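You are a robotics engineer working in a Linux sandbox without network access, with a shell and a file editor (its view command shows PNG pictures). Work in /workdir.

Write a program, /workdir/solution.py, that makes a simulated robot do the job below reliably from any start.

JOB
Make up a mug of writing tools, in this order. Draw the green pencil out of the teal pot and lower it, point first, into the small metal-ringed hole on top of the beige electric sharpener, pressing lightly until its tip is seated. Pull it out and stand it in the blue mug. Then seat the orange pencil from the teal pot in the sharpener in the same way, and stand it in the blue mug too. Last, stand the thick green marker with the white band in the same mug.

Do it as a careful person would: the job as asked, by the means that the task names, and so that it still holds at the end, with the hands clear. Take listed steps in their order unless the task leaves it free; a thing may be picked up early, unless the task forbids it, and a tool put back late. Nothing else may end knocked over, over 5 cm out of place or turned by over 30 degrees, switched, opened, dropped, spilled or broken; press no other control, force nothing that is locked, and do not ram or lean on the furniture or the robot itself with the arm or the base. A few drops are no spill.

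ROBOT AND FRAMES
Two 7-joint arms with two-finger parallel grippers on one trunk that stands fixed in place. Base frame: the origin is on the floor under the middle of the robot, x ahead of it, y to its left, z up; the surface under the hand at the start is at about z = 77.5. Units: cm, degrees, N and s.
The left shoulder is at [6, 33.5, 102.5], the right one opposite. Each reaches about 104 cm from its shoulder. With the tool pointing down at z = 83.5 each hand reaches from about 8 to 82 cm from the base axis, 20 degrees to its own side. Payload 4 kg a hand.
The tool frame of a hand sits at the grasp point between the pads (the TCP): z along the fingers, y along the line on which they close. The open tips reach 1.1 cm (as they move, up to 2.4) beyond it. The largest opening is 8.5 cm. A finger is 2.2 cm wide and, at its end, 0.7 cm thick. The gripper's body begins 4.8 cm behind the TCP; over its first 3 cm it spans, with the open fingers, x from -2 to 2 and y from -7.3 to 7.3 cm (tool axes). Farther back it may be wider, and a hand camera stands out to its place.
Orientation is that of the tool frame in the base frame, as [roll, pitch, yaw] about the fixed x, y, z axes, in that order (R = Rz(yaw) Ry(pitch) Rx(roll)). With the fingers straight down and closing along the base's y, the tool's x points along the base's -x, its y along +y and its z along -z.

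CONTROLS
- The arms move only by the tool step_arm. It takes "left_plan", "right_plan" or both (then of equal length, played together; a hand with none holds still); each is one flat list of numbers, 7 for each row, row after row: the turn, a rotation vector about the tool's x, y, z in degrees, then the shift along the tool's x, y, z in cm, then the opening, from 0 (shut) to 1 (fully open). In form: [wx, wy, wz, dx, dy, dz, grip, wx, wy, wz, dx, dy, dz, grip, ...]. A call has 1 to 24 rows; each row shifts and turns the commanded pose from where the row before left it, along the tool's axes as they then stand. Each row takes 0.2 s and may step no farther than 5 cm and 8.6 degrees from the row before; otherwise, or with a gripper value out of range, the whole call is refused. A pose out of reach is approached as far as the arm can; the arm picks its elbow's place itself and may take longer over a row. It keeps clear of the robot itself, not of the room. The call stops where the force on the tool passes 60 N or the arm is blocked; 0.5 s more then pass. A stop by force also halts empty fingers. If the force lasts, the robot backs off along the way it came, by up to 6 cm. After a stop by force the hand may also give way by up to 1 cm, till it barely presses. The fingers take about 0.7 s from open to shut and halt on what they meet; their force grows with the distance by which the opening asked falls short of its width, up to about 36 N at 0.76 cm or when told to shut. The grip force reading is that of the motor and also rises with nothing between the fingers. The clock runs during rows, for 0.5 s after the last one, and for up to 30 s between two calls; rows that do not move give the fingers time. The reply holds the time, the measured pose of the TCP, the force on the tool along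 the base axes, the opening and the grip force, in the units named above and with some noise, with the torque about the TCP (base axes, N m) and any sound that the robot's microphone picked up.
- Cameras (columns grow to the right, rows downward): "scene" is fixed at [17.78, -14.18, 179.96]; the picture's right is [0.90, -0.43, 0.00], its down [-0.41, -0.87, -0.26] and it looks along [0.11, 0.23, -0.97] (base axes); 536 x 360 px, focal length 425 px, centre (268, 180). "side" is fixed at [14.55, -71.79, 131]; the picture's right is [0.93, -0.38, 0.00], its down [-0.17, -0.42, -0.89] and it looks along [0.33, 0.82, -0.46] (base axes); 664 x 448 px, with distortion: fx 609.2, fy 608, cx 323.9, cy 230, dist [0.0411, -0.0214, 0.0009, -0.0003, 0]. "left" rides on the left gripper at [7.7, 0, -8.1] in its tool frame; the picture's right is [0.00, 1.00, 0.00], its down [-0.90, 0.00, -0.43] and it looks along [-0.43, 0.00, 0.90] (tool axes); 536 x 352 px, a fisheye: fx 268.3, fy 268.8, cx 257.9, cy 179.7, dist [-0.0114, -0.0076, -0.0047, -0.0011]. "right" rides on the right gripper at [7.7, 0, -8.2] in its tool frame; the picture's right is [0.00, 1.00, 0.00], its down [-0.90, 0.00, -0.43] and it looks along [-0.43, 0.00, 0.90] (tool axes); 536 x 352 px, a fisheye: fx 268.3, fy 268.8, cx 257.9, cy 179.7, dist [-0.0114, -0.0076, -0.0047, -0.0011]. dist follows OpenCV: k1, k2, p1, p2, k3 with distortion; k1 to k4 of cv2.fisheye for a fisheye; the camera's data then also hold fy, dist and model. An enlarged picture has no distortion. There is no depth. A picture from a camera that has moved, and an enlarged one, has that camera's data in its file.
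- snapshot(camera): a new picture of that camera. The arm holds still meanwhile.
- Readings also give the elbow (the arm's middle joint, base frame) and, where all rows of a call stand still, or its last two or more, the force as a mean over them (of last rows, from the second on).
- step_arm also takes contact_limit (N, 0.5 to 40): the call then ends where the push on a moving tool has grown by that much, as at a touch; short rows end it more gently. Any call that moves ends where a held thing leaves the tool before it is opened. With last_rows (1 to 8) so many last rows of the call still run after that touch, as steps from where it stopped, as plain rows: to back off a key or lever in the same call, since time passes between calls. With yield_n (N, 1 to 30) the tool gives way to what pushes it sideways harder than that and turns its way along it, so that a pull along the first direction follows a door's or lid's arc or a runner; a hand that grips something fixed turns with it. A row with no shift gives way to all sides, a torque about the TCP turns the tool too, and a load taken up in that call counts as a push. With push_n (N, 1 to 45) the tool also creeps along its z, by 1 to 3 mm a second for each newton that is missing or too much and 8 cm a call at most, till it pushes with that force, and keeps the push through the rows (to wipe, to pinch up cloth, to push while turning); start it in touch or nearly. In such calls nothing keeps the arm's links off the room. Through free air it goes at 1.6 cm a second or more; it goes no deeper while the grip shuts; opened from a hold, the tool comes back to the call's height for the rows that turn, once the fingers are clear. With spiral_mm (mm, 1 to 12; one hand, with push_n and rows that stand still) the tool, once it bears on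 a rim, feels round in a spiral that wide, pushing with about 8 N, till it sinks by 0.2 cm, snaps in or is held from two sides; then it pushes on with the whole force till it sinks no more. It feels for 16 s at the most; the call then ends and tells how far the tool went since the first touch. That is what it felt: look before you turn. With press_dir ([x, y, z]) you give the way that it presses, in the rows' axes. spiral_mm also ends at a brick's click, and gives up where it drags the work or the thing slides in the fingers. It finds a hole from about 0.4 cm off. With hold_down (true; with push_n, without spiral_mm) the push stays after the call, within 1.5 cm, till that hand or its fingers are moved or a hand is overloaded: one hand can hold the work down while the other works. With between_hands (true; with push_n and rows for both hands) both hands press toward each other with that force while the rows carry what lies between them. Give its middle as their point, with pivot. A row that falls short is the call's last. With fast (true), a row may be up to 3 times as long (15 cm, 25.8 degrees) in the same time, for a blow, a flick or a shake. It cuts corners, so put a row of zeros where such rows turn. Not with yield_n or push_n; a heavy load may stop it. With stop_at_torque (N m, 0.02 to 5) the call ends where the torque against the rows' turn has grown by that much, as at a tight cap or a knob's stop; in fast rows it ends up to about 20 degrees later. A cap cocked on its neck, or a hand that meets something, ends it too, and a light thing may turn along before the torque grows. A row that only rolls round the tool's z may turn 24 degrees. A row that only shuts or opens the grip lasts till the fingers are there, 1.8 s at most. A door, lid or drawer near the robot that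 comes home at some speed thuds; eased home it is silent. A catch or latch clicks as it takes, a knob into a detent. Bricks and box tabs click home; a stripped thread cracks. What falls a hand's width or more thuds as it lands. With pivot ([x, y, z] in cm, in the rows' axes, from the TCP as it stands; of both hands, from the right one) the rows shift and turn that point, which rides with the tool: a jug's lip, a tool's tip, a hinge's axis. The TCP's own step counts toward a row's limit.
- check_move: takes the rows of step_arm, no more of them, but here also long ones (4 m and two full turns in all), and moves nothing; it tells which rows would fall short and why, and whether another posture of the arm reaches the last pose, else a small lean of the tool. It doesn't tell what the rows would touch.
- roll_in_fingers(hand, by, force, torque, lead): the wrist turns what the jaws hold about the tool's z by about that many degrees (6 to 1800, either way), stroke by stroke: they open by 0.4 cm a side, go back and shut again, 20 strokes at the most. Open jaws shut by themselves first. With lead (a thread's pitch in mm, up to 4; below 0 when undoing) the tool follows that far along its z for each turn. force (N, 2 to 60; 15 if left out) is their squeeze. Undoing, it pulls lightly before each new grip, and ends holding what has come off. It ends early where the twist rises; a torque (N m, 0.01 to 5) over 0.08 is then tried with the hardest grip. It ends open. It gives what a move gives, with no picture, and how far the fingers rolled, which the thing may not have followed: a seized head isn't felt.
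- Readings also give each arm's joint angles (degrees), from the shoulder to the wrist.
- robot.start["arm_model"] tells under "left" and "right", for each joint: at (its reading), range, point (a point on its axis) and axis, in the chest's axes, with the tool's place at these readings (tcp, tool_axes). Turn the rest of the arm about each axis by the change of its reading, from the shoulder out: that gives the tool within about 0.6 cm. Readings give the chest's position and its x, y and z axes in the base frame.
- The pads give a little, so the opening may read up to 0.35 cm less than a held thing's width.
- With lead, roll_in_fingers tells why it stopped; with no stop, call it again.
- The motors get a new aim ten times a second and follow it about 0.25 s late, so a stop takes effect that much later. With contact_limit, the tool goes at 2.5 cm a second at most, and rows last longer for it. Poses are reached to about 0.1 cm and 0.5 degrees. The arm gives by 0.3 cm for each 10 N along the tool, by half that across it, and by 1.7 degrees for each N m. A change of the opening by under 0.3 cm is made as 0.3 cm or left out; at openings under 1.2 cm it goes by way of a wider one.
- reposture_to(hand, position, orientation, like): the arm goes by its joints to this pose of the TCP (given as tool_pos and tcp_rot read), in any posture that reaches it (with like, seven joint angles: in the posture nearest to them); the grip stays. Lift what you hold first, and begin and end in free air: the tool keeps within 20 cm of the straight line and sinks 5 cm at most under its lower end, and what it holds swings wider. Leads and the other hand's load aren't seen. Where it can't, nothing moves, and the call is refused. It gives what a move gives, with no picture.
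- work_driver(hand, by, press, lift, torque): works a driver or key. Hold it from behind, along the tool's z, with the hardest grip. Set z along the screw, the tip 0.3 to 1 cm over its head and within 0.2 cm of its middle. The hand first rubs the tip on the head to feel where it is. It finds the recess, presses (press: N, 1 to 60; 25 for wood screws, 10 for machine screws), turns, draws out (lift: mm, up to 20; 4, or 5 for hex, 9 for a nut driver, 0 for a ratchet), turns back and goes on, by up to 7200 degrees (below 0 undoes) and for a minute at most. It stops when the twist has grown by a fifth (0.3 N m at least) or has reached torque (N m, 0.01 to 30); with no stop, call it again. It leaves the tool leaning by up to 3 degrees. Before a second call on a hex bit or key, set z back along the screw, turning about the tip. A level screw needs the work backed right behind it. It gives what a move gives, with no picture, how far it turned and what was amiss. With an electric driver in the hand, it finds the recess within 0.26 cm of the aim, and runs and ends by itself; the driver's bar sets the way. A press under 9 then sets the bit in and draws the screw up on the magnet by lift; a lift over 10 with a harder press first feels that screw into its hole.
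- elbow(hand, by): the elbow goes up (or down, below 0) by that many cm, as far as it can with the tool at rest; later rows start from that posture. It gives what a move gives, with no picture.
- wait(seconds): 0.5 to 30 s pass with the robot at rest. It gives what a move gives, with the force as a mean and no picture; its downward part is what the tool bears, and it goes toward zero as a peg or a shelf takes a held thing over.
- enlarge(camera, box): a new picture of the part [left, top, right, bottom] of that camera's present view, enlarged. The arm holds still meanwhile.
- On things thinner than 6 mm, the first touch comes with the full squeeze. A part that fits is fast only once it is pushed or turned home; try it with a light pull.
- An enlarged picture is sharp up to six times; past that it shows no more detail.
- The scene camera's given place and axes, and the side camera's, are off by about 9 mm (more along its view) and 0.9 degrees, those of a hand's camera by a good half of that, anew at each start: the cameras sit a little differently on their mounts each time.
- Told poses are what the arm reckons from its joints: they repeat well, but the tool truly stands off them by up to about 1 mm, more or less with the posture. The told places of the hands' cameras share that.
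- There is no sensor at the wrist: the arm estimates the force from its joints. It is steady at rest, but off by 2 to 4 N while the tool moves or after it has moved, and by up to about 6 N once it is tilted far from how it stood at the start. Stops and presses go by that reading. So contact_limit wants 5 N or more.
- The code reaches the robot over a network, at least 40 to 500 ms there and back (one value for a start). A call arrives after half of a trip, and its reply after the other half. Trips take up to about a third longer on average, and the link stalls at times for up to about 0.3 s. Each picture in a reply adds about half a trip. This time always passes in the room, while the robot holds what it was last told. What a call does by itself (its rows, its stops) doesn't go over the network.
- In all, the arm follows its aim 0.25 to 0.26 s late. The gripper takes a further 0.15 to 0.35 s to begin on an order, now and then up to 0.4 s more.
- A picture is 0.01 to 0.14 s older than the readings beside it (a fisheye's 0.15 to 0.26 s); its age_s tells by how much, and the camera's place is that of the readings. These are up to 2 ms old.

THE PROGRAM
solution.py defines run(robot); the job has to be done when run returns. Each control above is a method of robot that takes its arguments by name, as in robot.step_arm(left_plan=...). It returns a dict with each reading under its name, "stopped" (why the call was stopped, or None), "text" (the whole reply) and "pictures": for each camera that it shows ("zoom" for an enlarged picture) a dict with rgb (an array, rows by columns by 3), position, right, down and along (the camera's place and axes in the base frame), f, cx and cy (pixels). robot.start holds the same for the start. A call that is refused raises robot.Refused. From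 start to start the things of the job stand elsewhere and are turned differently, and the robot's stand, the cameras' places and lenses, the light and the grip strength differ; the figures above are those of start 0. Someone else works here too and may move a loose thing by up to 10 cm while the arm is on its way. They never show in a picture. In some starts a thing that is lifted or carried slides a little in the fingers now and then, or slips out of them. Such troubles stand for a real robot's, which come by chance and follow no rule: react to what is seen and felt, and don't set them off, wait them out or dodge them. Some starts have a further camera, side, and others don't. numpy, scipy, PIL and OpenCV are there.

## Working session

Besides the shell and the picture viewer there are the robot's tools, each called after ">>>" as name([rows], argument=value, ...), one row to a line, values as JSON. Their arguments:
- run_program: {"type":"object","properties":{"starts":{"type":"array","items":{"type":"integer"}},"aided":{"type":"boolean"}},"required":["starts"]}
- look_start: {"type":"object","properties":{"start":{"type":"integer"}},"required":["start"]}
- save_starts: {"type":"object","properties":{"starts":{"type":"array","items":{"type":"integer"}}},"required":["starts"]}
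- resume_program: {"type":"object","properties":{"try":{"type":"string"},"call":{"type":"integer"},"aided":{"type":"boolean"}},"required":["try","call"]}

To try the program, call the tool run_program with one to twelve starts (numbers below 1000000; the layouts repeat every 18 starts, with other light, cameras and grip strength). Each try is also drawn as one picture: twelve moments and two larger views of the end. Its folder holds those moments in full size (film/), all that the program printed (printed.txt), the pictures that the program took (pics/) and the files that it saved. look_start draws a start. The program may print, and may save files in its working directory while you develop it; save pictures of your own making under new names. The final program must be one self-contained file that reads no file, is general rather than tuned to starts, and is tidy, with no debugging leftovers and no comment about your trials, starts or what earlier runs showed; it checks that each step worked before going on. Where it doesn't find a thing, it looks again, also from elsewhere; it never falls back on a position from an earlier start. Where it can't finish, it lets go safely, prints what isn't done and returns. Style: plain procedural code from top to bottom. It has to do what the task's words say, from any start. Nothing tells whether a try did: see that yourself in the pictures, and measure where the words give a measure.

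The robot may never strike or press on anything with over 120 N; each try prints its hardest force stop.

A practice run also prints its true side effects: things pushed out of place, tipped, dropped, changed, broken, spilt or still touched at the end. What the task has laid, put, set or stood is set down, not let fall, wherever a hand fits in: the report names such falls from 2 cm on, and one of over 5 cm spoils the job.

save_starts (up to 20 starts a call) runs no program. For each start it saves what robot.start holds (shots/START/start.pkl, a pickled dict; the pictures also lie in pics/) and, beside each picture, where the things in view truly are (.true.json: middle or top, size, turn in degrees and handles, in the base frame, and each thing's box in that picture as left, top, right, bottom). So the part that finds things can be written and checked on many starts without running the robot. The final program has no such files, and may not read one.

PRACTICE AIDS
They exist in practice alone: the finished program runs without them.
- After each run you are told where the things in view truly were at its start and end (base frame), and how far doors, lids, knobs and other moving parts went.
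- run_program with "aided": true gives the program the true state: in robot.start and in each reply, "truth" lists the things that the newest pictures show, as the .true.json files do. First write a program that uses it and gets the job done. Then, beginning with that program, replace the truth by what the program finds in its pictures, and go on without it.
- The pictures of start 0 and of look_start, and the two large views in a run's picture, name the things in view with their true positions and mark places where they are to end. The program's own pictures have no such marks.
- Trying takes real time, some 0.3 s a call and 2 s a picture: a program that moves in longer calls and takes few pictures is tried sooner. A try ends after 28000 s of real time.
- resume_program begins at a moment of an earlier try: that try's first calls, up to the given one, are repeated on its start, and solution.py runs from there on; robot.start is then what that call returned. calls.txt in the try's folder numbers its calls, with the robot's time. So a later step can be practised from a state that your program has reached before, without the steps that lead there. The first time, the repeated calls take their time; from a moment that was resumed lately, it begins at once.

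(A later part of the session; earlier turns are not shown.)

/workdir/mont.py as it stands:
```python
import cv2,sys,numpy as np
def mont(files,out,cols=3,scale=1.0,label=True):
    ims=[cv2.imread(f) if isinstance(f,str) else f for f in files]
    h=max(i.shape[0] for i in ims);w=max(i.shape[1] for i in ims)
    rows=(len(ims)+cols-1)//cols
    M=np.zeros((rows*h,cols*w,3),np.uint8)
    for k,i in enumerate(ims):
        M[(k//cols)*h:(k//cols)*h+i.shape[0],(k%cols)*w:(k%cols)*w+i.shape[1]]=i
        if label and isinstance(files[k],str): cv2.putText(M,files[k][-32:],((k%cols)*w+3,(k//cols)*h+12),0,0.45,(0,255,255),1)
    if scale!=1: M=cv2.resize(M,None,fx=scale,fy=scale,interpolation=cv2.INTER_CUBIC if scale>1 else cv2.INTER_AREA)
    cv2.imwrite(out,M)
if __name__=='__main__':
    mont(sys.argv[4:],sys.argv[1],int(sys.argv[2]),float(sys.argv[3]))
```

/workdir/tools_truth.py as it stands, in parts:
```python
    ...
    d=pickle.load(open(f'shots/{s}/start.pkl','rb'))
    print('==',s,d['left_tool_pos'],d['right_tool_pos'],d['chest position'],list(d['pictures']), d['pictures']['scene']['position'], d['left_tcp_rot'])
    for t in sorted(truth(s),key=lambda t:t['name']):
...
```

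View /workdir/v/a.png

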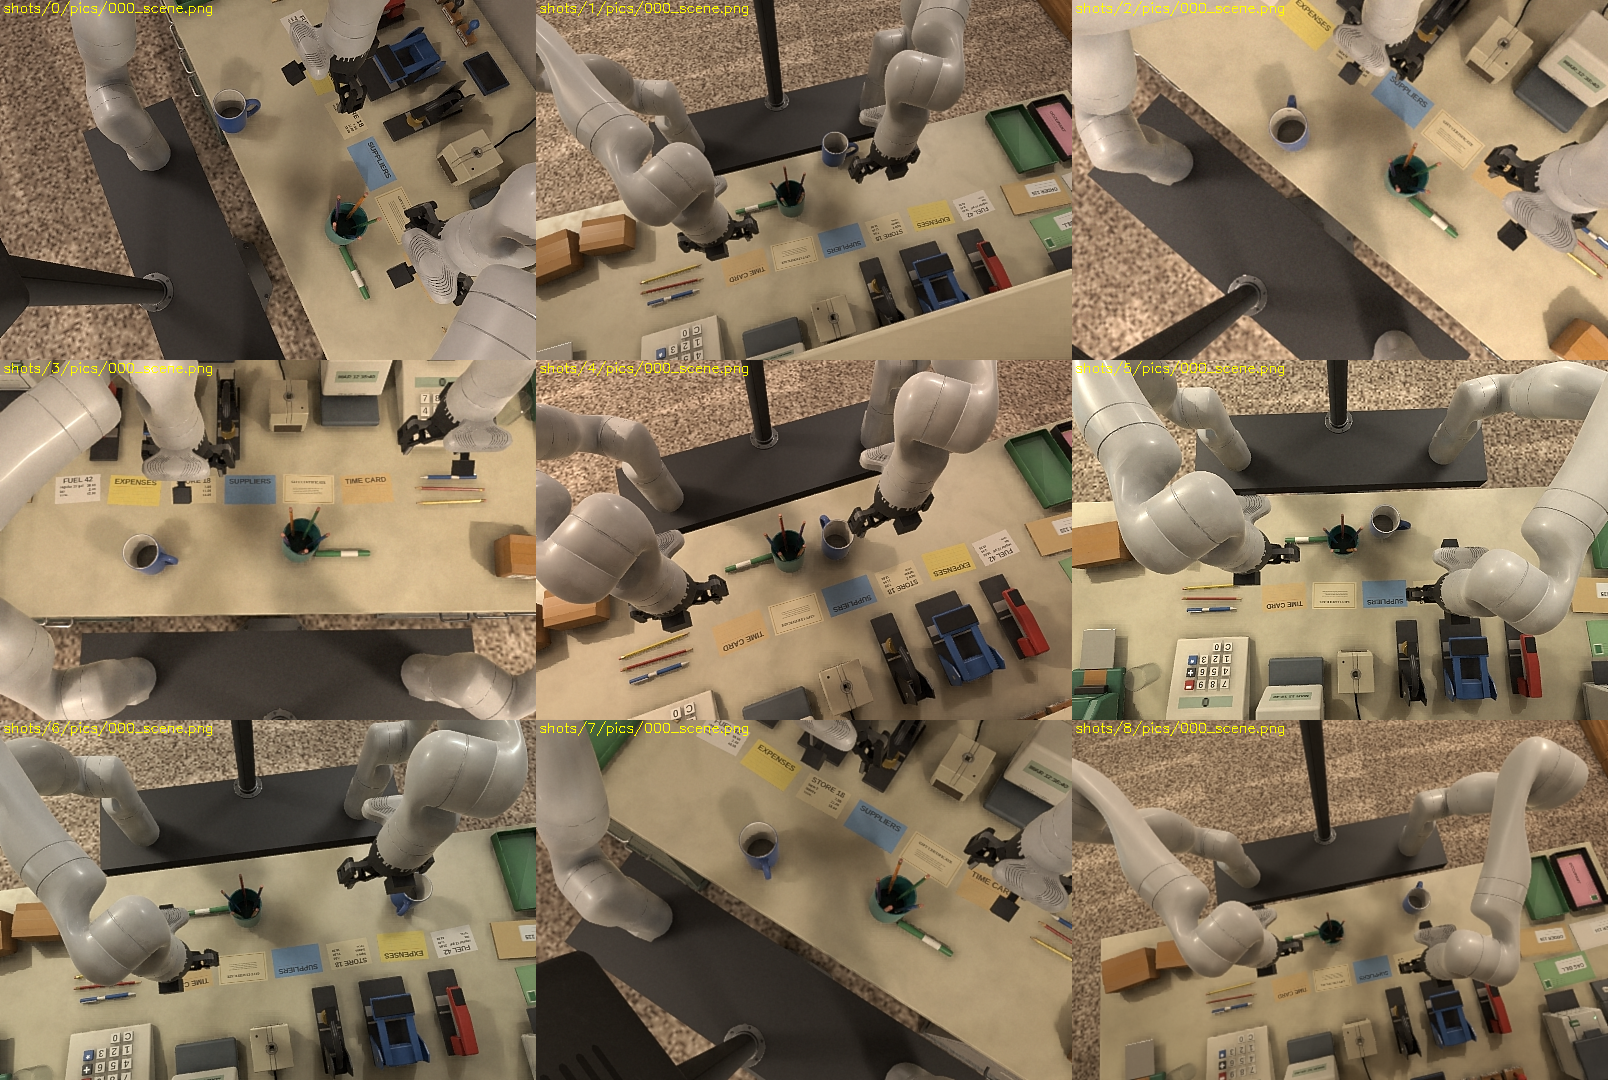

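View /workdir/v/b.png

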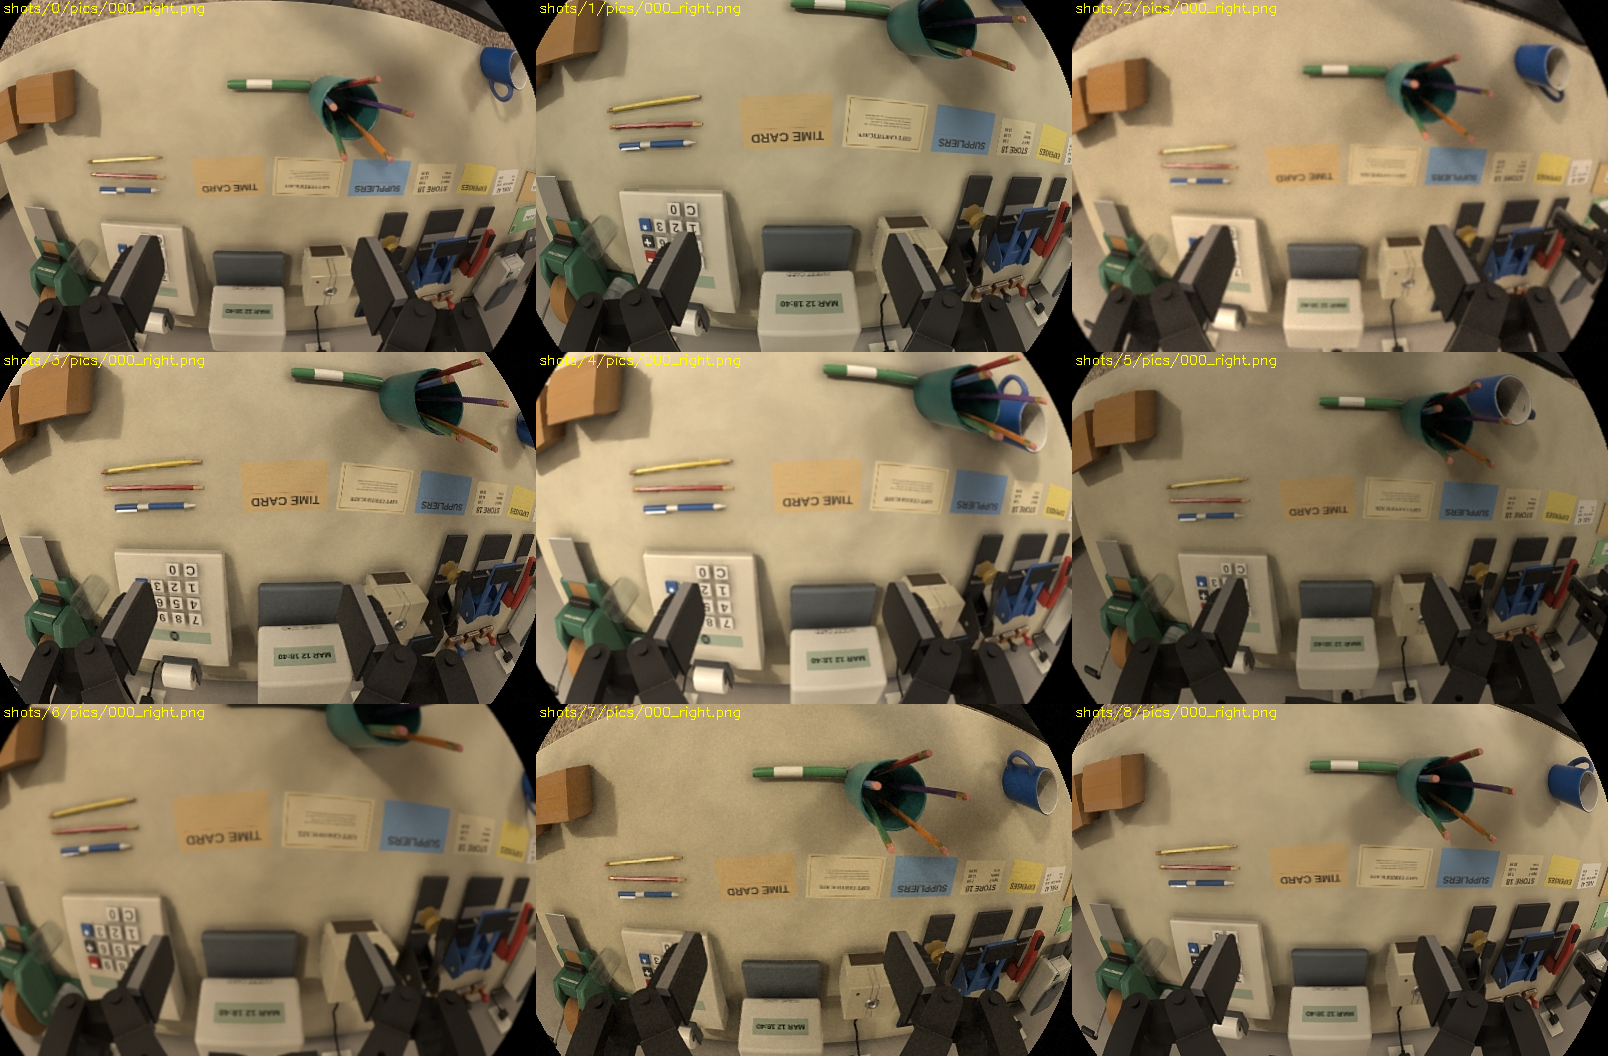

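View /workdir/v/c.png

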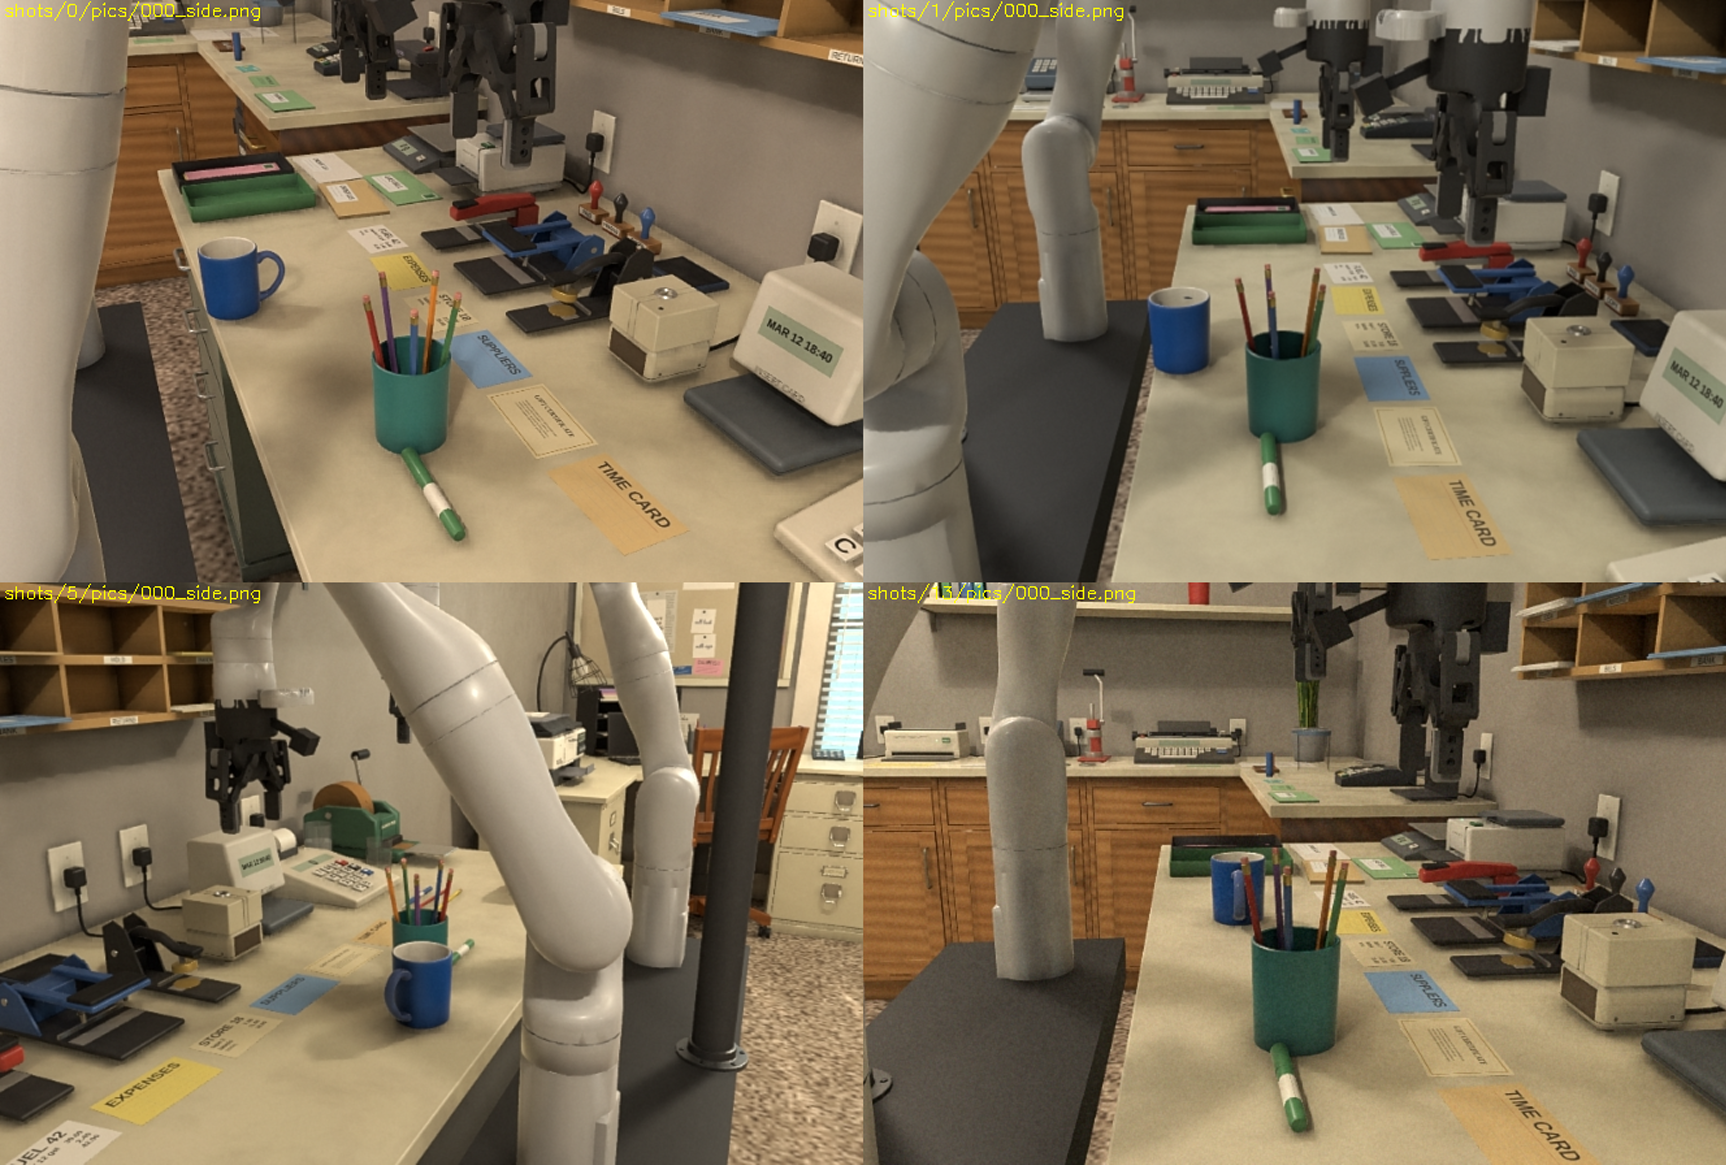

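```bash
cd /workdir; python3 mont.py v/c.png 3 1 shots/{2,3,4,6,7,8,9,10,11}/pics/000_side.png; python3 - <<'E'
import pickle,numpy as np
for s in range(18):
    d=pickle.load(open(f'shots/{s}/start.pkl','rb'))
    p=d['pictures']
    print(s,p['side']['position'],p['side']['along'],p['side']['f'],'| R',p['right']['f'],p['right']['cx'],p['right']['cy'],p['right'].get('model'),p['right']['rgb'].shape,'L',p['left']['f'], d['right_joint angles'])
E
```

```text
0 [ 14.55 -71.79 131.  ] [ 0.3349  0.8245 -0.456 ] 609.2 | R 268.3 257.9 179.7 fisheye (352, 536, 3) L 268.3 [-1.4, 14.5, -34.0, 75.5, 8.1, 92.2, 148.6]
1 [ 30.9  -84.14 122.19] [ 0.0653  0.9341 -0.351 ] 609.2 | R 268.3 257.9 179.7 fisheye (352, 536, 3) L 268.3 [-18.2, 28.5, -54.0, 78.0, 22.8, 84.7, 145.5]
2 [ 16.25 -85.24 112.98] [ 0.2267  0.9414 -0.2499] 609.2 | R 268.3 257.9 179.7 fisheye (352, 536, 3) L 268.3 [-42.1, 22.2, -85.5, 83.7, 22.3, 94.1, 138.7]
3 [ 70.7  -73.88 119.6 ] [-0.3896  0.8646 -0.3172] 609.2 | R 268.3 257.9 179.7 fisheye (352, 536, 3) L 268.3 [-35.0, 29.1, -70.8, 82.7, 27.4, 87.3, 145.3]
4 [ 83.76  56.1  109.75] [-0.5724 -0.7908 -0.2169] 609.2 | R 268.3 257.9 179.7 fisheye (352, 536, 3) L 268.3 [-34.9, 34.2, -77.4, 83.5, 33.3, 88.3, 138.9]
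5 [ -8.16 101.69 124.41] [ 0.3794 -0.8838 -0.2738] 609.2 | R 268.3 257.9 179.7 fisheye (352, 536, 3) L 268.3 [-0.6, 17.0, -36.8, 74.9, 10.0, 91.3, 145.1]
6 [ 34.73 -68.45 127.73] [ 0.0104  0.8875 -0.4607] 530.4 | R 268.3 257.9 179.7 fisheye (352, 536, 3) L 268.3 [-8.0, 30.5, -45.3, 76.4, 21.3, 81.7, 143.6]
7 [  76.09 -109.53  135.51] [-0.3192  0.8758 -0.362 ] 609.2 | R 268.3 257.9 179.7 fisheye (352, 536, 3) L 268.3 [-34.6, 20.6, -73.4, 90.1, 19.8, 84.2, 140.0]
8 [ 70.81 -73.51 108.36] [-0.3992  0.8964 -0.1926] 609.2 | R 268.3 257.9 179.7 fisheye (352, 536, 3) L 268.3 [-23.2, 17.9, -60.5, 84.1, 15.5, 86.9, 143.0]
9 [ 14.35 -80.74 115.17] [ 0.2562  0.9272 -0.2732] 609.2 | R 268.3 257.9 179.7 fisheye (352, 536, 3) L 268.3 [-41.3, 20.8, -82.9, 82.8, 20.8, 94.1, 140.5]
10 [ 31.25 -73.67 119.55] [ 0.0563  0.9318 -0.3586] 593.8 | R 268.3 257.9 179.7 fisheye (352, 536, 3) L 268.3 [-10.3, 19.3, -49.4, 82.6, 14.6, 84.7, 141.1]
11 [ 23.27 -79.58 114.32] [ 0.2108  0.9373 -0.2775] 609.2 | R 268.3 257.9 179.7 fisheye (352, 536, 3) L 268.3 [-11.1, 18.7, -49.0, 84.2, 14.1, 83.4, 141.9]
12 [ 79.03 -70.4  113.99] [-0.4854  0.8364 -0.2547] 609.2 | R 268.3 257.9 179.7 fisheye (352, 536, 3) L 268.3 [-8.4, 17.8, -45.8, 80.4, 12.6, 87.0, 143.3]
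13 [ 26.67 -69.68 109.11] [ 0.1123  0.9662 -0.2322] 602.2 | R 268.3 257.9 179.7 fisheye (352, 536, 3) L 268.3 [17.9, 22.8, -21.0, 79.5, 8.1, 79.2, 141.2]
14 [ 68.42 -76.01 113.97] [-0.3498  0.9059 -0.2388] 609.2 | R 268.3 257.9 179.7 fisheye (352, 536, 3) L 268.3 [-15.0, 25.3, -45.0, 79.8, 17.8, 82.1, 150.3]
15 [ 18.28 -75.02 114.74] [ 0.2792  0.9143 -0.2933] 609.2 | R 268.3 257.9 179.7 fisheye (352, 536, 3) L 268.3 [-25.7, 29.1, -61.2, 82.0, 25.3, 83.4, 144.8]
16 [ 79.1  -78.39 114.35] [-0.465   0.8492 -0.2503] 609.2 | R 268.3 257.9 179.7 fisheye (352, 536, 3) L 268.3 [-49.3, 31.6, -83.1, 91.2, 31.5, 85.4, 144.5]
17 [ 63.05 -74.15 122.47] [-0.3033  0.8747 -0.378 ] 609.2 | R 268.3 257.9 179.7 fisheye (352, 536, 3) L 268.3 [-4.3, 14.1, -36.3, 76.2, 8.3, 92.4, 149.2]
```

View /workdir/v/c.png

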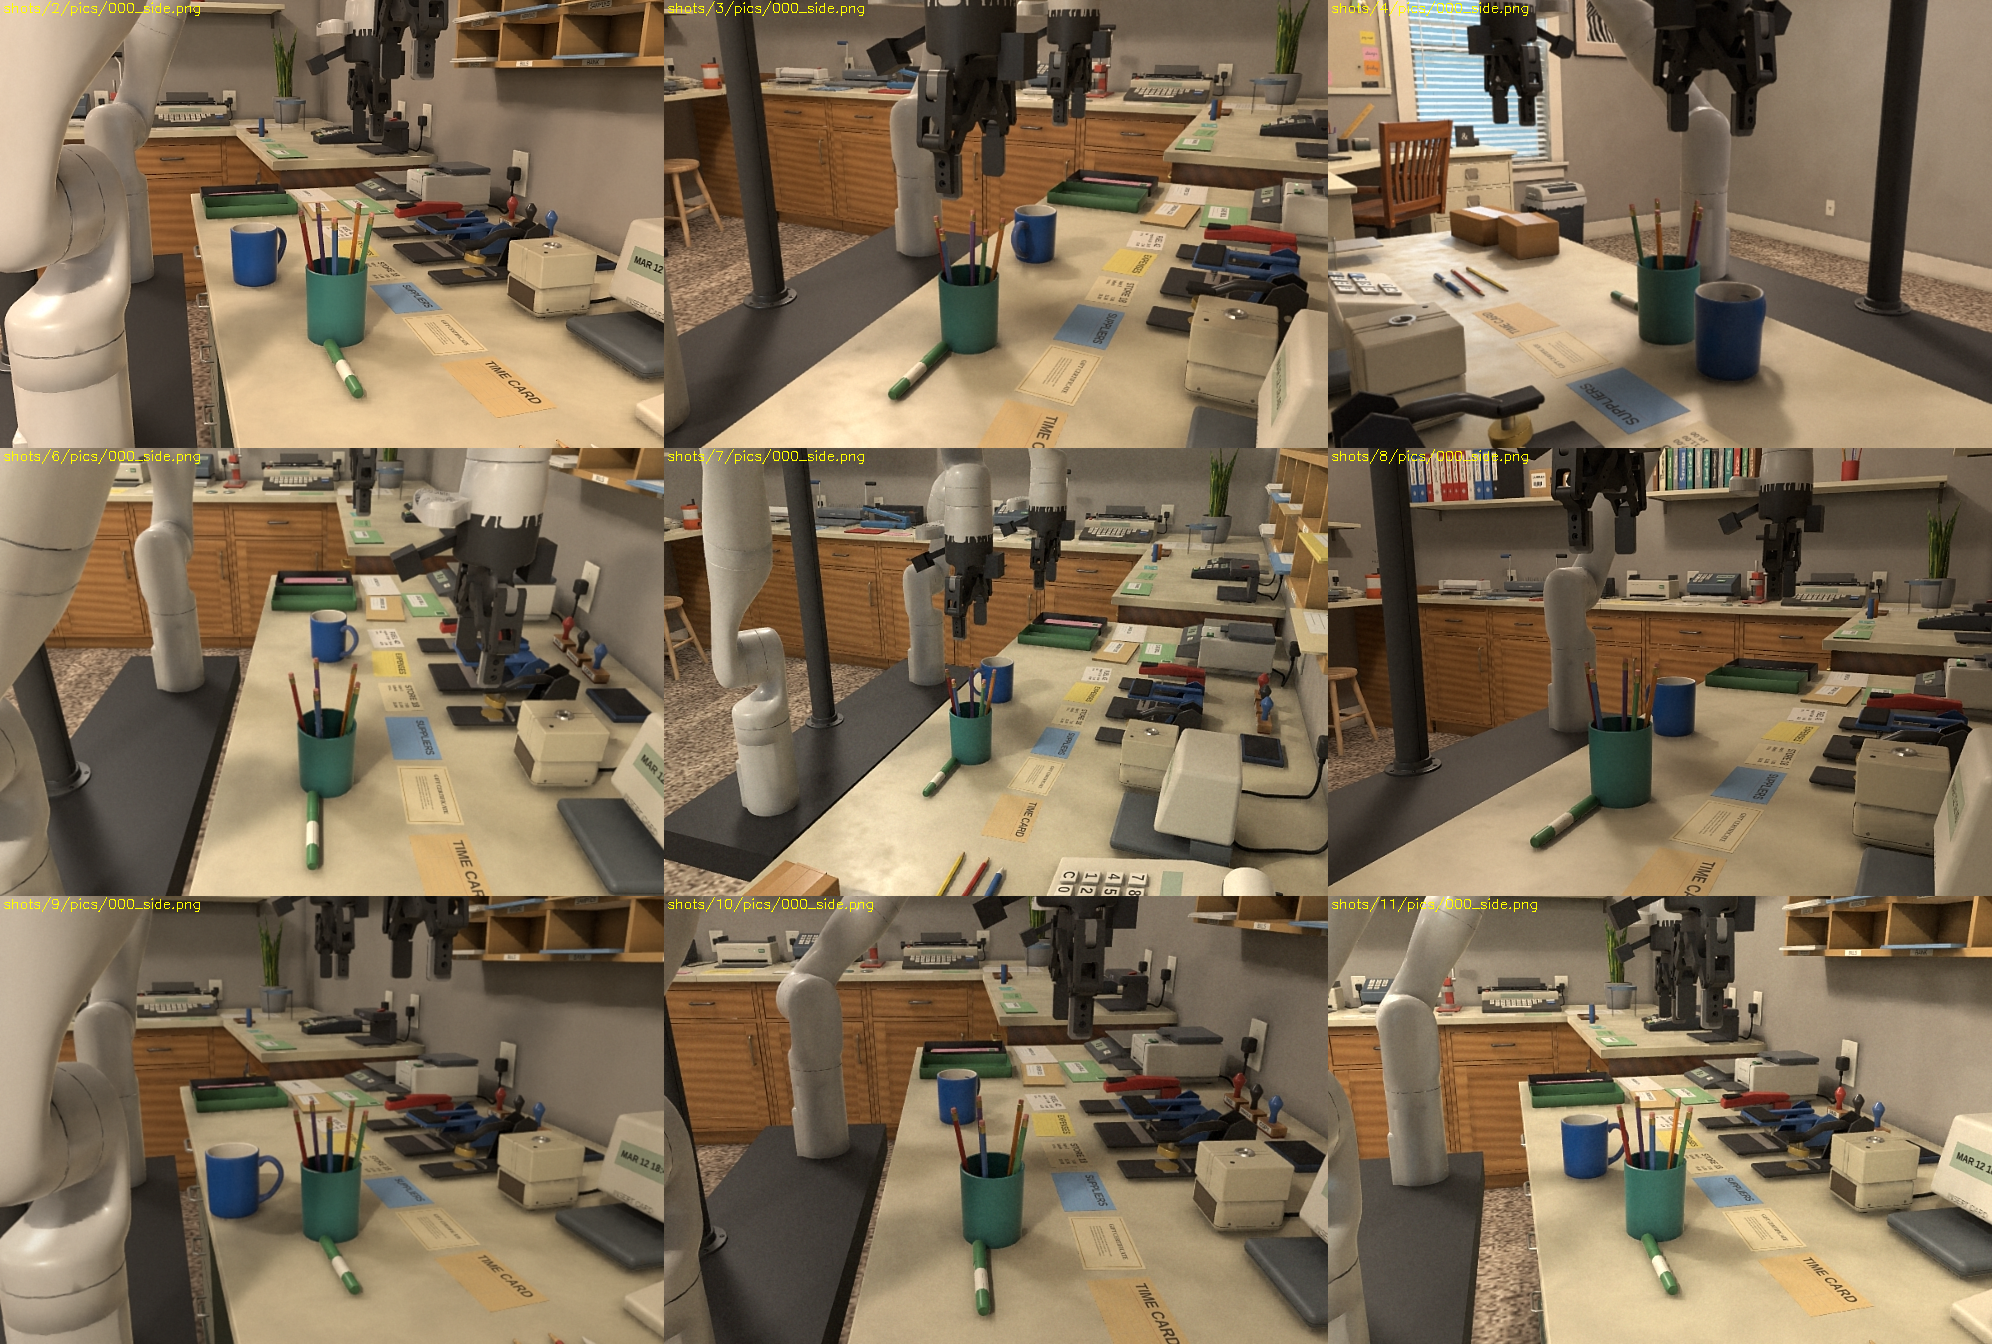

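```bash
cd /workdir; python3 - <<'E'
import pickle,numpy as np
def ray(p,u,v):
    d=p['along']+p['right']*(u-p['cx'])/p['f']+p['down']*(v-p['cy'])/p['f']
    return d/np.linalg.norm(d)
obs=[(2,453,66,36),(2,660,69,36),(6,557,22,36),(6,660,55,36),(0,520,30,41),(0,660,48,41),(7,606,125,36),(7,660,240,36),(11,470,57,41),(11,660,62,41),(9,460,64,36),(10,545,22,36),(10,660,52,36)]
A=[];b=[]
for s,u,v,px in obs:
    p=pickle.load(open(f'shots/{s}/start.pkl','rb'))['pictures']['side']
    d=ray(p,u,v);o=p['position']-[px-36,0,0]
    n=np.array([d[2],-d[0]]);n/=np.linalg.norm(n)
    A.append(n);b.append(n@o[[0,2]])
A=np.array(A);b=np.array(b);x=np.linalg.lstsq(A,b,rcond=None)[0];print(x,A@x-b)
E
```

```text
[ 86.93643108 113.88350732] [ 0.79404825 -0.35842724  0.80799578  0.26616629 -1.23550562  0.70543943
 -0.63157177  0.6036272  -0.25918353 -0.69013034 -0.34809188  1.6210205
 -1.31052615]
```

```bash
cd /workdir; cat > kin.py <<'E'
import pickle,numpy as np
from scipy.spatial.transform import Rotation as Rot
from scipy.optimize import least_squares
D=pickle.load(open('/workdir/shots/0/start.pkl','rb'))
CH=np.array([0,0,102.48])
def fk(hand,q):
    m=D['arm_model'][hand]
    R=np.eye(3);t=np.zeros(3);pts=[];axs=[]
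    for i in range(7):
        a=np.array(m['axis'][i]);p=np.array(m['point'][i])
        pts.append(R@p+t+CH);axs.append(R@a)
        Ri=Rot.from_rotvec(a/np.linalg.norm(a)*np.radians(q[i]-m['at'][i])).as_matrix()
        t=t+R@(p-Ri@p);R=R@Ri
    return R@np.array(m['tcp'])+t+CH,R@np.array(m['tool_axes']).T,np.array(pts),np.array(axs)
def ori(az,tilt,top=False):
    az,a=np.radians([az,tilt])
    z=np.array([np.sin(a)*np.cos(az),np.sin(a)*np.sin(az),-np.cos(a)])
    y=np.array([-np.sin(az),np.cos(az),0])*(-1 if top else 1)
    return np.c_[np.cross(y,z),y,z]
def ik(hand,p,R,q0,it=100):
    m=D['arm_model'][hand];rg=np.array(m['range']);q=np.array(q0,float)
    for k in range(it):
        P,Q,pts,axs=fk(hand,q)
        e=np.r_[(p-P)/30,Rot.from_matrix(R@Q.T).as_rotvec()]
        if np.abs(e).max()<1e-3: return q
        J=np.r_[np.cross(axs,P-pts).T/30,axs.T]
        dq=J.T@np.linalg.solve(J@J.T+0.003*np.eye(6),e)
        dq*=min(1,0.4/np.abs(dq).max())
        q=np.clip(q+np.degrees(dq),rg[:,0],rg[:,1])
    return None
def sols(hand,p,R,n=60):
    rg=np.array(D['arm_model'][hand]['range']);rng=np.random.default_rng(0);out=[]
    for k in range(n):
        q0=rng.uniform(rg[:,0],rg[:,1]);q0[1]=abs(q0[1])*0.6
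        q=ik(hand,np.array(p,float),R,q0,60)
        if q is not None:
            out.append((np.minimum(q-rg[:,0],rg[:,1]-q).min(),q,fk(hand,q)[2][3]))
    return out
E
python3 - <<'E'
from kin import *
np.set_printoptions(precision=0,suppress=True,linewidth=150)
print(fk('right',[-18.2, 28.5, -54.0, 78.0, 22.8, 84.7, 145.5])[0], fk('left',[0,0,0,0,0,0,0])[2])
q0=D['right_joint angles']
for name,p in [('pot',(40,-8,92.5)),('sharp',(70,-3,104)),('mugfar',(33,42,93)),('mugnear',(24,6,93))]:
  for az in (-30,0,30,60,90,120):
    S=[s for s in sols('right',p,ori(az,32),40) if s[2][2]>112 and s[1][1]>0]
    S.sort(key=lambda s:-s[0])
    print(name,az,len(S),[(round(s[0]),s[1],s[2]) for s in S[:2]])
E
```

```text
[ 50. -22. 106.] [[  6.  33.  90.]
 [  6.  34. 102.]
 [  6.  34. 124.]
 [  6.  34. 145.]
 [  6.  33. 165.]
 [  6.  33. 176.]
 [  6.  33. 193.]]
pot -30 14 [(34, array([ 19.,  38., -61., 111.,  65.,  79.,  41.]), array([ 30., -26., 136.])), (33, array([ 65.,  23.,   8., 112.,  39.,  50.,  65.]), array([ 14., -18., 141.]))]
pot 0 19 [(20, array([  1.,  49., -88., 125.,  83.,  84.,  55.]), array([ 37., -34., 131.])), (20, array([  7.,  29., -64., 125.,  75.,  57.,  62.]), array([ 26., -31., 140.]))]
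pot 30 19 [(13, array([ -16.,   57., -101.,  132.,   91.,   76.,   86.]), array([ 39., -44., 126.])), (13, array([-17.,  30., -77., 132., -94., -39., -91.]), array([ 25., -40., 139.]))]
pot 60 16 [(16, array([ -34.,   43.,  -86.,  129., -107.,  -32.,  -39.]), array([ 29., -50., 134.])), (15, array([  -4.,   15.,  -32.,  130.,  -43.,   15., -106.]), array([ 16., -34., 143.]))]
pot 90 14 [(28, array([ -34.,   44.,  -76.,  117.,   27.,   34., -140.]), array([ 29., -50., 133.])), (28, array([-19.,  27., -45., 117., -21.,  33., -93.]), array([ 23., -40., 140.]))]
pot 120 14 [(43, array([ -27.,   52.,  -73.,  102.,   21.,   56., -107.]), array([ 35., -49., 129.])), (43, array([-11.,  34., -38., 102., -14.,  55., -74.]), array([ 29., -38., 138.]))]
sharp -30 13 [(42, array([ 52.,  52.,  46.,  44.,  -9.,  75., 125.]), array([ 27.,  -7., 128.])), (38, array([ 35.,  48.,  -8.,  42.,  37.,  79., 107.]), array([ 32., -16., 130.]))]
sharp 0 15 [(50, array([ 64.,  55.,  84.,  65., 123., -67.,   2.]), array([ 22.,  -2., 126.])), (44, array([ 23.,  38., -18.,  63.,  35.,  57., 131.]), array([ 30., -23., 136.]))]
sharp 30 21 [(55, array([ 54.,  45.,  66.,  70., 120., -62.,  40.]), array([ 24.,  -9., 132.])), (52, array([ 53.,  44.,  62.,  70., 123., -61.,  39.]), array([ 24., -10., 132.]))]
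sharp 60 18 [(51, array([  28.,   41.,   27.,   60.,  -46.,   66., -117.]), array([ 31., -21., 134.])), (50, array([  18.,   40.,    5.,   59.,  -29.,   61., -125.]), array([ 32., -25., 135.]))]
sharp 90 17 [(28, array([   8.,   55.,  -19.,   30.,  -15.,   87., -108.]), array([ 40., -29., 127.])), (27, array([   7.,   56.,  -24.,   29.,  -11.,   86., -109.]), array([ 41., -30., 126.]))]
sharp 120 0 []
mugfar -30 0 []
mugfar 0 0 []
mugfar 30 16 [(35, array([ 95.,  68.,  66.,  37., 139., -67., -34.]), array([  4.,   6., 118.])), (34, array([ 83.,  61.,  16.,  36.,  10.,  62., 129.]), array([ 11.,   4., 123.]))]
mugfar 60 17 [(53, array([ 96.,  66.,  73.,  55., 110., -60.,  18.]), array([  3.,   5., 119.])), (50, array([ 52.,  67., -69.,  52., -98., -65., -45.]), array([ 30.,  -3., 119.]))]
mugfar 90 16 [(50, array([ 86.,  63.,  62.,  52., 103., -67.,  54.]), array([ 10.,   4., 121.])), (50, array([ 85.,  62.,  58.,  52., 106., -65.,  54.]), array([ 10.,   4., 122.]))]
mugfar 120 19 [(22, array([ 71.,  73.,  78.,  24.,  77., -90.,  70.]), array([ 20.,   5., 114.])), (22, array([  71.,   73.,   77.,   24., -102.,   90., -110.]), array([ 20.,   5., 114.]))]
mugnear -30 12 [(49, array([118.,  40.,  53.,  96.,   0.,  63.,  79.]), array([ -6.,  -8., 134.])), (47, array([88., 32.,  5., 95., 28., 70., 52.]), array([  7., -11., 138.]))]
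mugnear 0 12 [(35, array([ 47.,  38., -62., 110.,  66.,  79.,  43.]), array([ 24., -15., 136.])), (34, array([ 92.,  23.,   6., 111.,  40.,  51.,  67.]), array([  6., -16., 141.]))]
mugnear 30 19 [(22, array([ 30.,  55., -94., 123.,  86.,  92.,  57.]), array([ 36., -17., 127.])), (22, array([ 33.,  31., -68., 123.,  76.,  60.,  63.]), array([ 24., -22., 139.]))]
mugnear 60 17 [(14, array([  13.,   59., -102.,  131.,  -89.,  -77.,  -91.]), array([ 41., -26., 125.])), (14, array([  30.,   15.,  -45.,  131., -110.,  -17.,  -75.]), array([ 15., -28., 143.]))]
mugnear 90 15 [(18, array([ -4.,  36., -80., 127.,  62.,  25., 154.]), array([ 30., -36., 137.])), (18, array([  -1.,   64., -104.,  127.,  -97.,  -61.,  -45.]), array([ 44., -35., 121.]))]
mugnear 120 16 [(30, array([  -4.,   42.,  -74.,  115.,   22.,   35., -135.]), array([ 34., -36., 134.])), (30, array([ 15.,  25., -38., 115., -26.,  37., -88.]), array([ 23., -29., 141.]))]
```

```bash
cd /workdir; cat > solution.py <<'E'
import numpy as np, cv2, time, pickle
from scipy.spatial.transform import Rotation as Rot
def ori(az,tilt,top=False):
    az,a=np.radians([az,tilt])
    z=np.array([np.sin(a)*np.cos(az),np.sin(a)*np.sin(az),-np.cos(a)])
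    y=np.array([-np.sin(az),np.cos(az),0])*(-1 if top else 1)
    return np.c_[np.cross(y,z),y,z]
def run(robot):
    S=dict(robot.start)
    def upd(r,show=False):
        S.update(r)
        if show: print(r['text']); print({k:(v if k!='pictures' else {c:{a:(b if a!='rgb' else b.shape) for a,b in p.items()} for c,p in v.items()}) for k,v in r.items() if k in('pictures','stopped')}, list(r))
        return r
    def pose(h): return np.array(S[h+'_tool_pos']),Rot.from_euler('xyz',S[h+'_tcp_rot'],degrees=True).as_matrix()
    def rows(h,p,R,g):
        P,Q=pose(h);w=Rot.from_matrix(Q.T@R).as_rotvec()
        n=int(max(1,np.ceil(np.linalg.norm(p-P)/3),np.ceil(np.degrees(np.linalg.norm(w))/8)))
        out=[]
        for i in range(n):
            Qi=Q@Rot.from_rotvec(w*i/n).as_matrix()
            out+=list(np.degrees(w)/n)+list(Qi.T@(p-P)/n)+[g]
        return [float(x) for x in out]
    def move(h,p,R,g=1,show=False):
        t=time.time()
        r=upd(robot.step_arm(**{h+'_plan':rows(h,np.array(p,float),R,g)}),show)
        print('move',h,p,'->',S[h+'_tool_pos'],S[h+'_tcp_rot'],S[h+'_joint angles'],S[h+'_elbow'],S[h+'_wrist_force'],r['stopped'],S['clock'],time.time()-t)
    def rep(h,p,R,like,show=False):
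        r=upd(robot.reposture_to(hand=h,position=[float(x) for x in p],orientation=[float(x) for x in Rot.from_matrix(R).as_euler('xyz',degrees=True)],like=like),show)
        print('rep',h,p,'->',S[h+'_tool_pos'],S[h+'_tcp_rot'],S[h+'_joint angles'],S[h+'_elbow'],S[h+'_wrist_force'],r['stopped'],S['clock'])
    r=robot.check_move(right_plan=rows('right',np.array([40,-10,112.]),ori(60,30),1));print(r)
    move('right',[38,-14,115],ori(0,-10),show=True)
    upd(robot.snapshot(camera='right'),True)
    upd(robot.enlarge(camera='right',box=[250,100,400,250]),True)
    upd(robot.enlarge(camera='right',box=[0,0,536,352]),True)
    upd(robot.enlarge(camera='scene',box=[430,110,520,200]),True)
    move('left',[35,30,112],ori(0,-10))
    upd(robot.snapshot(camera='left'))
    rep('right',[41,-12,108],ori(100,32),[-19,27,-45,117,-21,33,-93],True)
    upd(robot.snapshot(camera='right'))
    move('right',[43,-9,100],ori(100,32))
    upd(robot.snapshot(camera='right'))
    move('right',[43,-9,112],ori(100,32))
    move('right',[60,-6,110],ori(70,32))
    move('right',[75,-3,105],ori(60,32))
    upd(robot.snapshot(camera='right'))
    upd(robot.enlarge(camera='right',box=[208,0,308,100]))
    move('left',[60,8,100],ori(-10,25))
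    upd(robot.snapshot(camera='left'))
    move('left',[62,8,100],ori(-30,30))
    upd(robot.snapshot(camera='left'))
    move('left',[45,45,115],ori(40,0))
    move('right',[50,0,110],ori(80,32))
    move('right',[30,20,110],ori(105,40))
    move('right',[28,31,105],ori(105,40))
    upd(robot.snapshot(camera='right'))
    move('right',[28,31,105],ori(80,40))
    move('right',[35,45,105],ori(80,50))
    upd(robot.wait(seconds=0.5),True)
E
```

```text
(no output)
```

>>> run_program(starts=[0])

```text
start 0: the program ran to its end; ended at 46 s after 29 calls; force stops 0; side effects: none; picture: runs/002_start0/film.png
truly, at the start (base frame, cm): pencil middle [43.7, -7.0, 86.7], turned -36.0 degrees; pencil sharpener hole top [75.0, -3.0, 82.5], turned -90.0 degrees; mug blue top [28.3, 31.7, 78.2], turned -10.0 degrees; pencil middle [43.7, -3.0, 86.7], turned 36.0 degrees; marker middle [39.0, -15.5, 78.2], turned 180.0 degrees; pencil middle [40.0, -8.2, 86.7], turned -108.0 degrees; pencil middle [37.6, -5.0, 86.7], turned 180.0 degrees; pencil middle [40.0, -1.8, 86.7], turned 108.0 degrees; teal pencil pot middle [41.0, -5.0, 82.5], turned 180.0 degrees; store receipt middle [55.5, 20.5, 77.5], turned -88.0 degrees; mug middle [30.1, 31.4, 82.2], turned -10.0 degrees; index card middle [55.5, 6.5, 77.5], turned -90.0 degrees; time card middle [55.5, -22.5, 77.5], turned -87.0 degrees; gift certificate middle [55.5, -8.0, 77.5], turned -92.0 degrees; expense card middle [55.5, 35.0, 77.5], turned -93.0 degrees; seal embosser lever middle [74.1, 12.0, 83.8], turned to -0.0 degrees (shut 0.0, open 11.0)
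truly, at the end (base frame, cm): pencil middle [43.7, -7.0, 86.7], turned -36.0 degrees; pencil sharpener hole top [75.0, -3.0, 82.5], turned -90.0 degrees; mug blue top [28.3, 31.7, 78.2], turned -10.0 degrees; pencil middle [43.7, -3.0, 86.7], turned 36.0 degrees; marker middle [39.0, -15.5, 78.2], turned 180.0 degrees; mug middle [30.1, 31.4, 82.2], turned -10.0 degrees; fuel receipt middle [56.0, 49.0, 77.5], turned -86.0 degrees; expense card middle [55.5, 35.0, 77.5], turned -93.0 degrees; out tray middle [39.0, 74.0, 79.0], turned 0.0 degrees; store receipt middle [55.5, 20.5, 77.5], turned -88.0 degrees; thick envelope middle [58.0, 69.0, 77.8], turned -94.0 degrees; stapler lever middle [74.7, 43.0, 82.8], turned to -0.0 degrees (shut 0.0, open 11.0)
truly, parts that move: seal embosser lever turns from 0 (shut) to 11 (open) degrees: -0 at the start, -0 to -0 on the way, -0 at the end; hole punch lever turns from 0 (shut) to 11 (open) degrees: -0 at the start, -0 to -0 on the way, -0 at the end; stapler lever turns from 0 (shut) to 11 (open) degrees: -0 at the start, -0 to -0 on the way, -0 at the end
1706543
move left [62, 8, 100] -> [61.95, 7.94, 100.04] [179.7, 30.1, 149.8] [-2.7, 30.0, -38.4, 90.3, 28.2, 37.3, 165.0] [26.59, 34.6, 139.11] [1.2, -0.7, 1.3] None 29.4 1.238847017288208
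move left [45, 45, 115] -> [44.98, 44.93, 114.89] [180.0, -0.3, -139.8] [-34.9, 14.8, -24.7, 71.9, 6.0, 94.8, 151.2] [14.17, 39.48, 143.19] [1.5, -1.0, 0.6] None 34.0 4.053210020065308
move right [50, 0, 110] -> [49.97, -0.05, 110.07] [-179.8, 32.0, -99.8] [-3.4, 23.2, -38.5, 81.3, -11.3, 59.2, -125.9] [22.11, -34.59, 141.31] [-1.1, 1.5, 0.9] None 36.4 2.4369239807128906
move right [30, 20, 110] -> [29.97, 19.94, 110.05] [179.7, 39.9, -75.2] [18.7, 26.6, -47.0, 84.3, -12.3, 49.0, -126.8] [23.7, -27.82, 140.3] [0.3, 1.0, 0.1] None 39.0 2.4257307052612305
move right [28, 31, 105] -> [28.08, 30.95, 105.14] [179.8, 40.1, -75.1] [37.5, 37.5, -38.8, 74.2, -4.2, 43.1, -136.4] [26.5, -18.1, 136.1] [-0.4, 0.9, 0.1] None 41.4 2.283705472946167
move right [28, 31, 105] -> [27.81, 31.02, 104.96] [-179.9, 40.1, -99.9] [58.2, 27.5, -14.2, 84.5, -1.7, 29.3, -167.3] [16.59, -16.9, 139.91] [-0.8, 1.3, 0.5] None 43.2 1.5211479663848877
move right [35, 45, 105] -> [35.18, 45.07, 104.96] [-180.0, 49.8, -99.8] [62.1, 45.3, -7.0, 58.4, -14.0, 28.9, -155.4] [20.41, -6.91, 132.2] [0.2, 0.5, 0.9] None 45.0 1.7837848663330078
clock: 46.2
left_tool_pos: [44.98, 44.94, 114.88]
left_tcp_rot: [180.0, -0.3, -139.8]
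left_wrist_force: [0.5, -0.9, 0.1]
left_mean force: [0.57, -1.06, 0.1]
left_ft_torque: [0.01, 0.05, -0.11]
left_width: 8.52
left_finger_force: 0.0
left_joint angles: [-34.9, 14.8, -24.7, 71.9, 6.0, 94.8, 151.3]
left_elbow: [14.21, 39.51, 143.2]
right_tool_pos: [35.18, 45.02, 104.97]
right_tcp_rot: [180.0, 49.9, -99.8]
right_wrist_force: [0.1, 0.7, 0.9]
right_mean force: [0.12, 0.65, 0.9]
right_ft_torque: [-0.02, 0.29, 0.11]
right_width: 8.52
right_finger_force: 0.2
right_joint angles: [62.1, 45.1, -7.1, 58.7, -14.0, 28.5, -155.3]
right_elbow: [20.4, -7.0, 132.2]
chest position: [0.02, -0.02, 102.47]
chest axes: [[1.0, 0.0, 0.0], [0.0, 1.0, 0.0], [0.0, 0.0, 1.0]]
{'stopped': None, 'pictures': {}} ['stopped', 'text', 'clock', 'left_tool_pos', 'left_tcp_rot', 'left_wrist_force', 'left_mean force', 'left_ft_torque', 'left_width', 'left_finger_force', 'left_joint angles', 'left_elbow', 'right_tool_pos', 'right_tcp_rot', 'right_wrist_force', 'right_mean force', 'right_ft_torque', 'right_width', 'right_finger_force', 'right_joint angles', 'right_elbow', 'chest position', 'chest axes', 'pictures']
```

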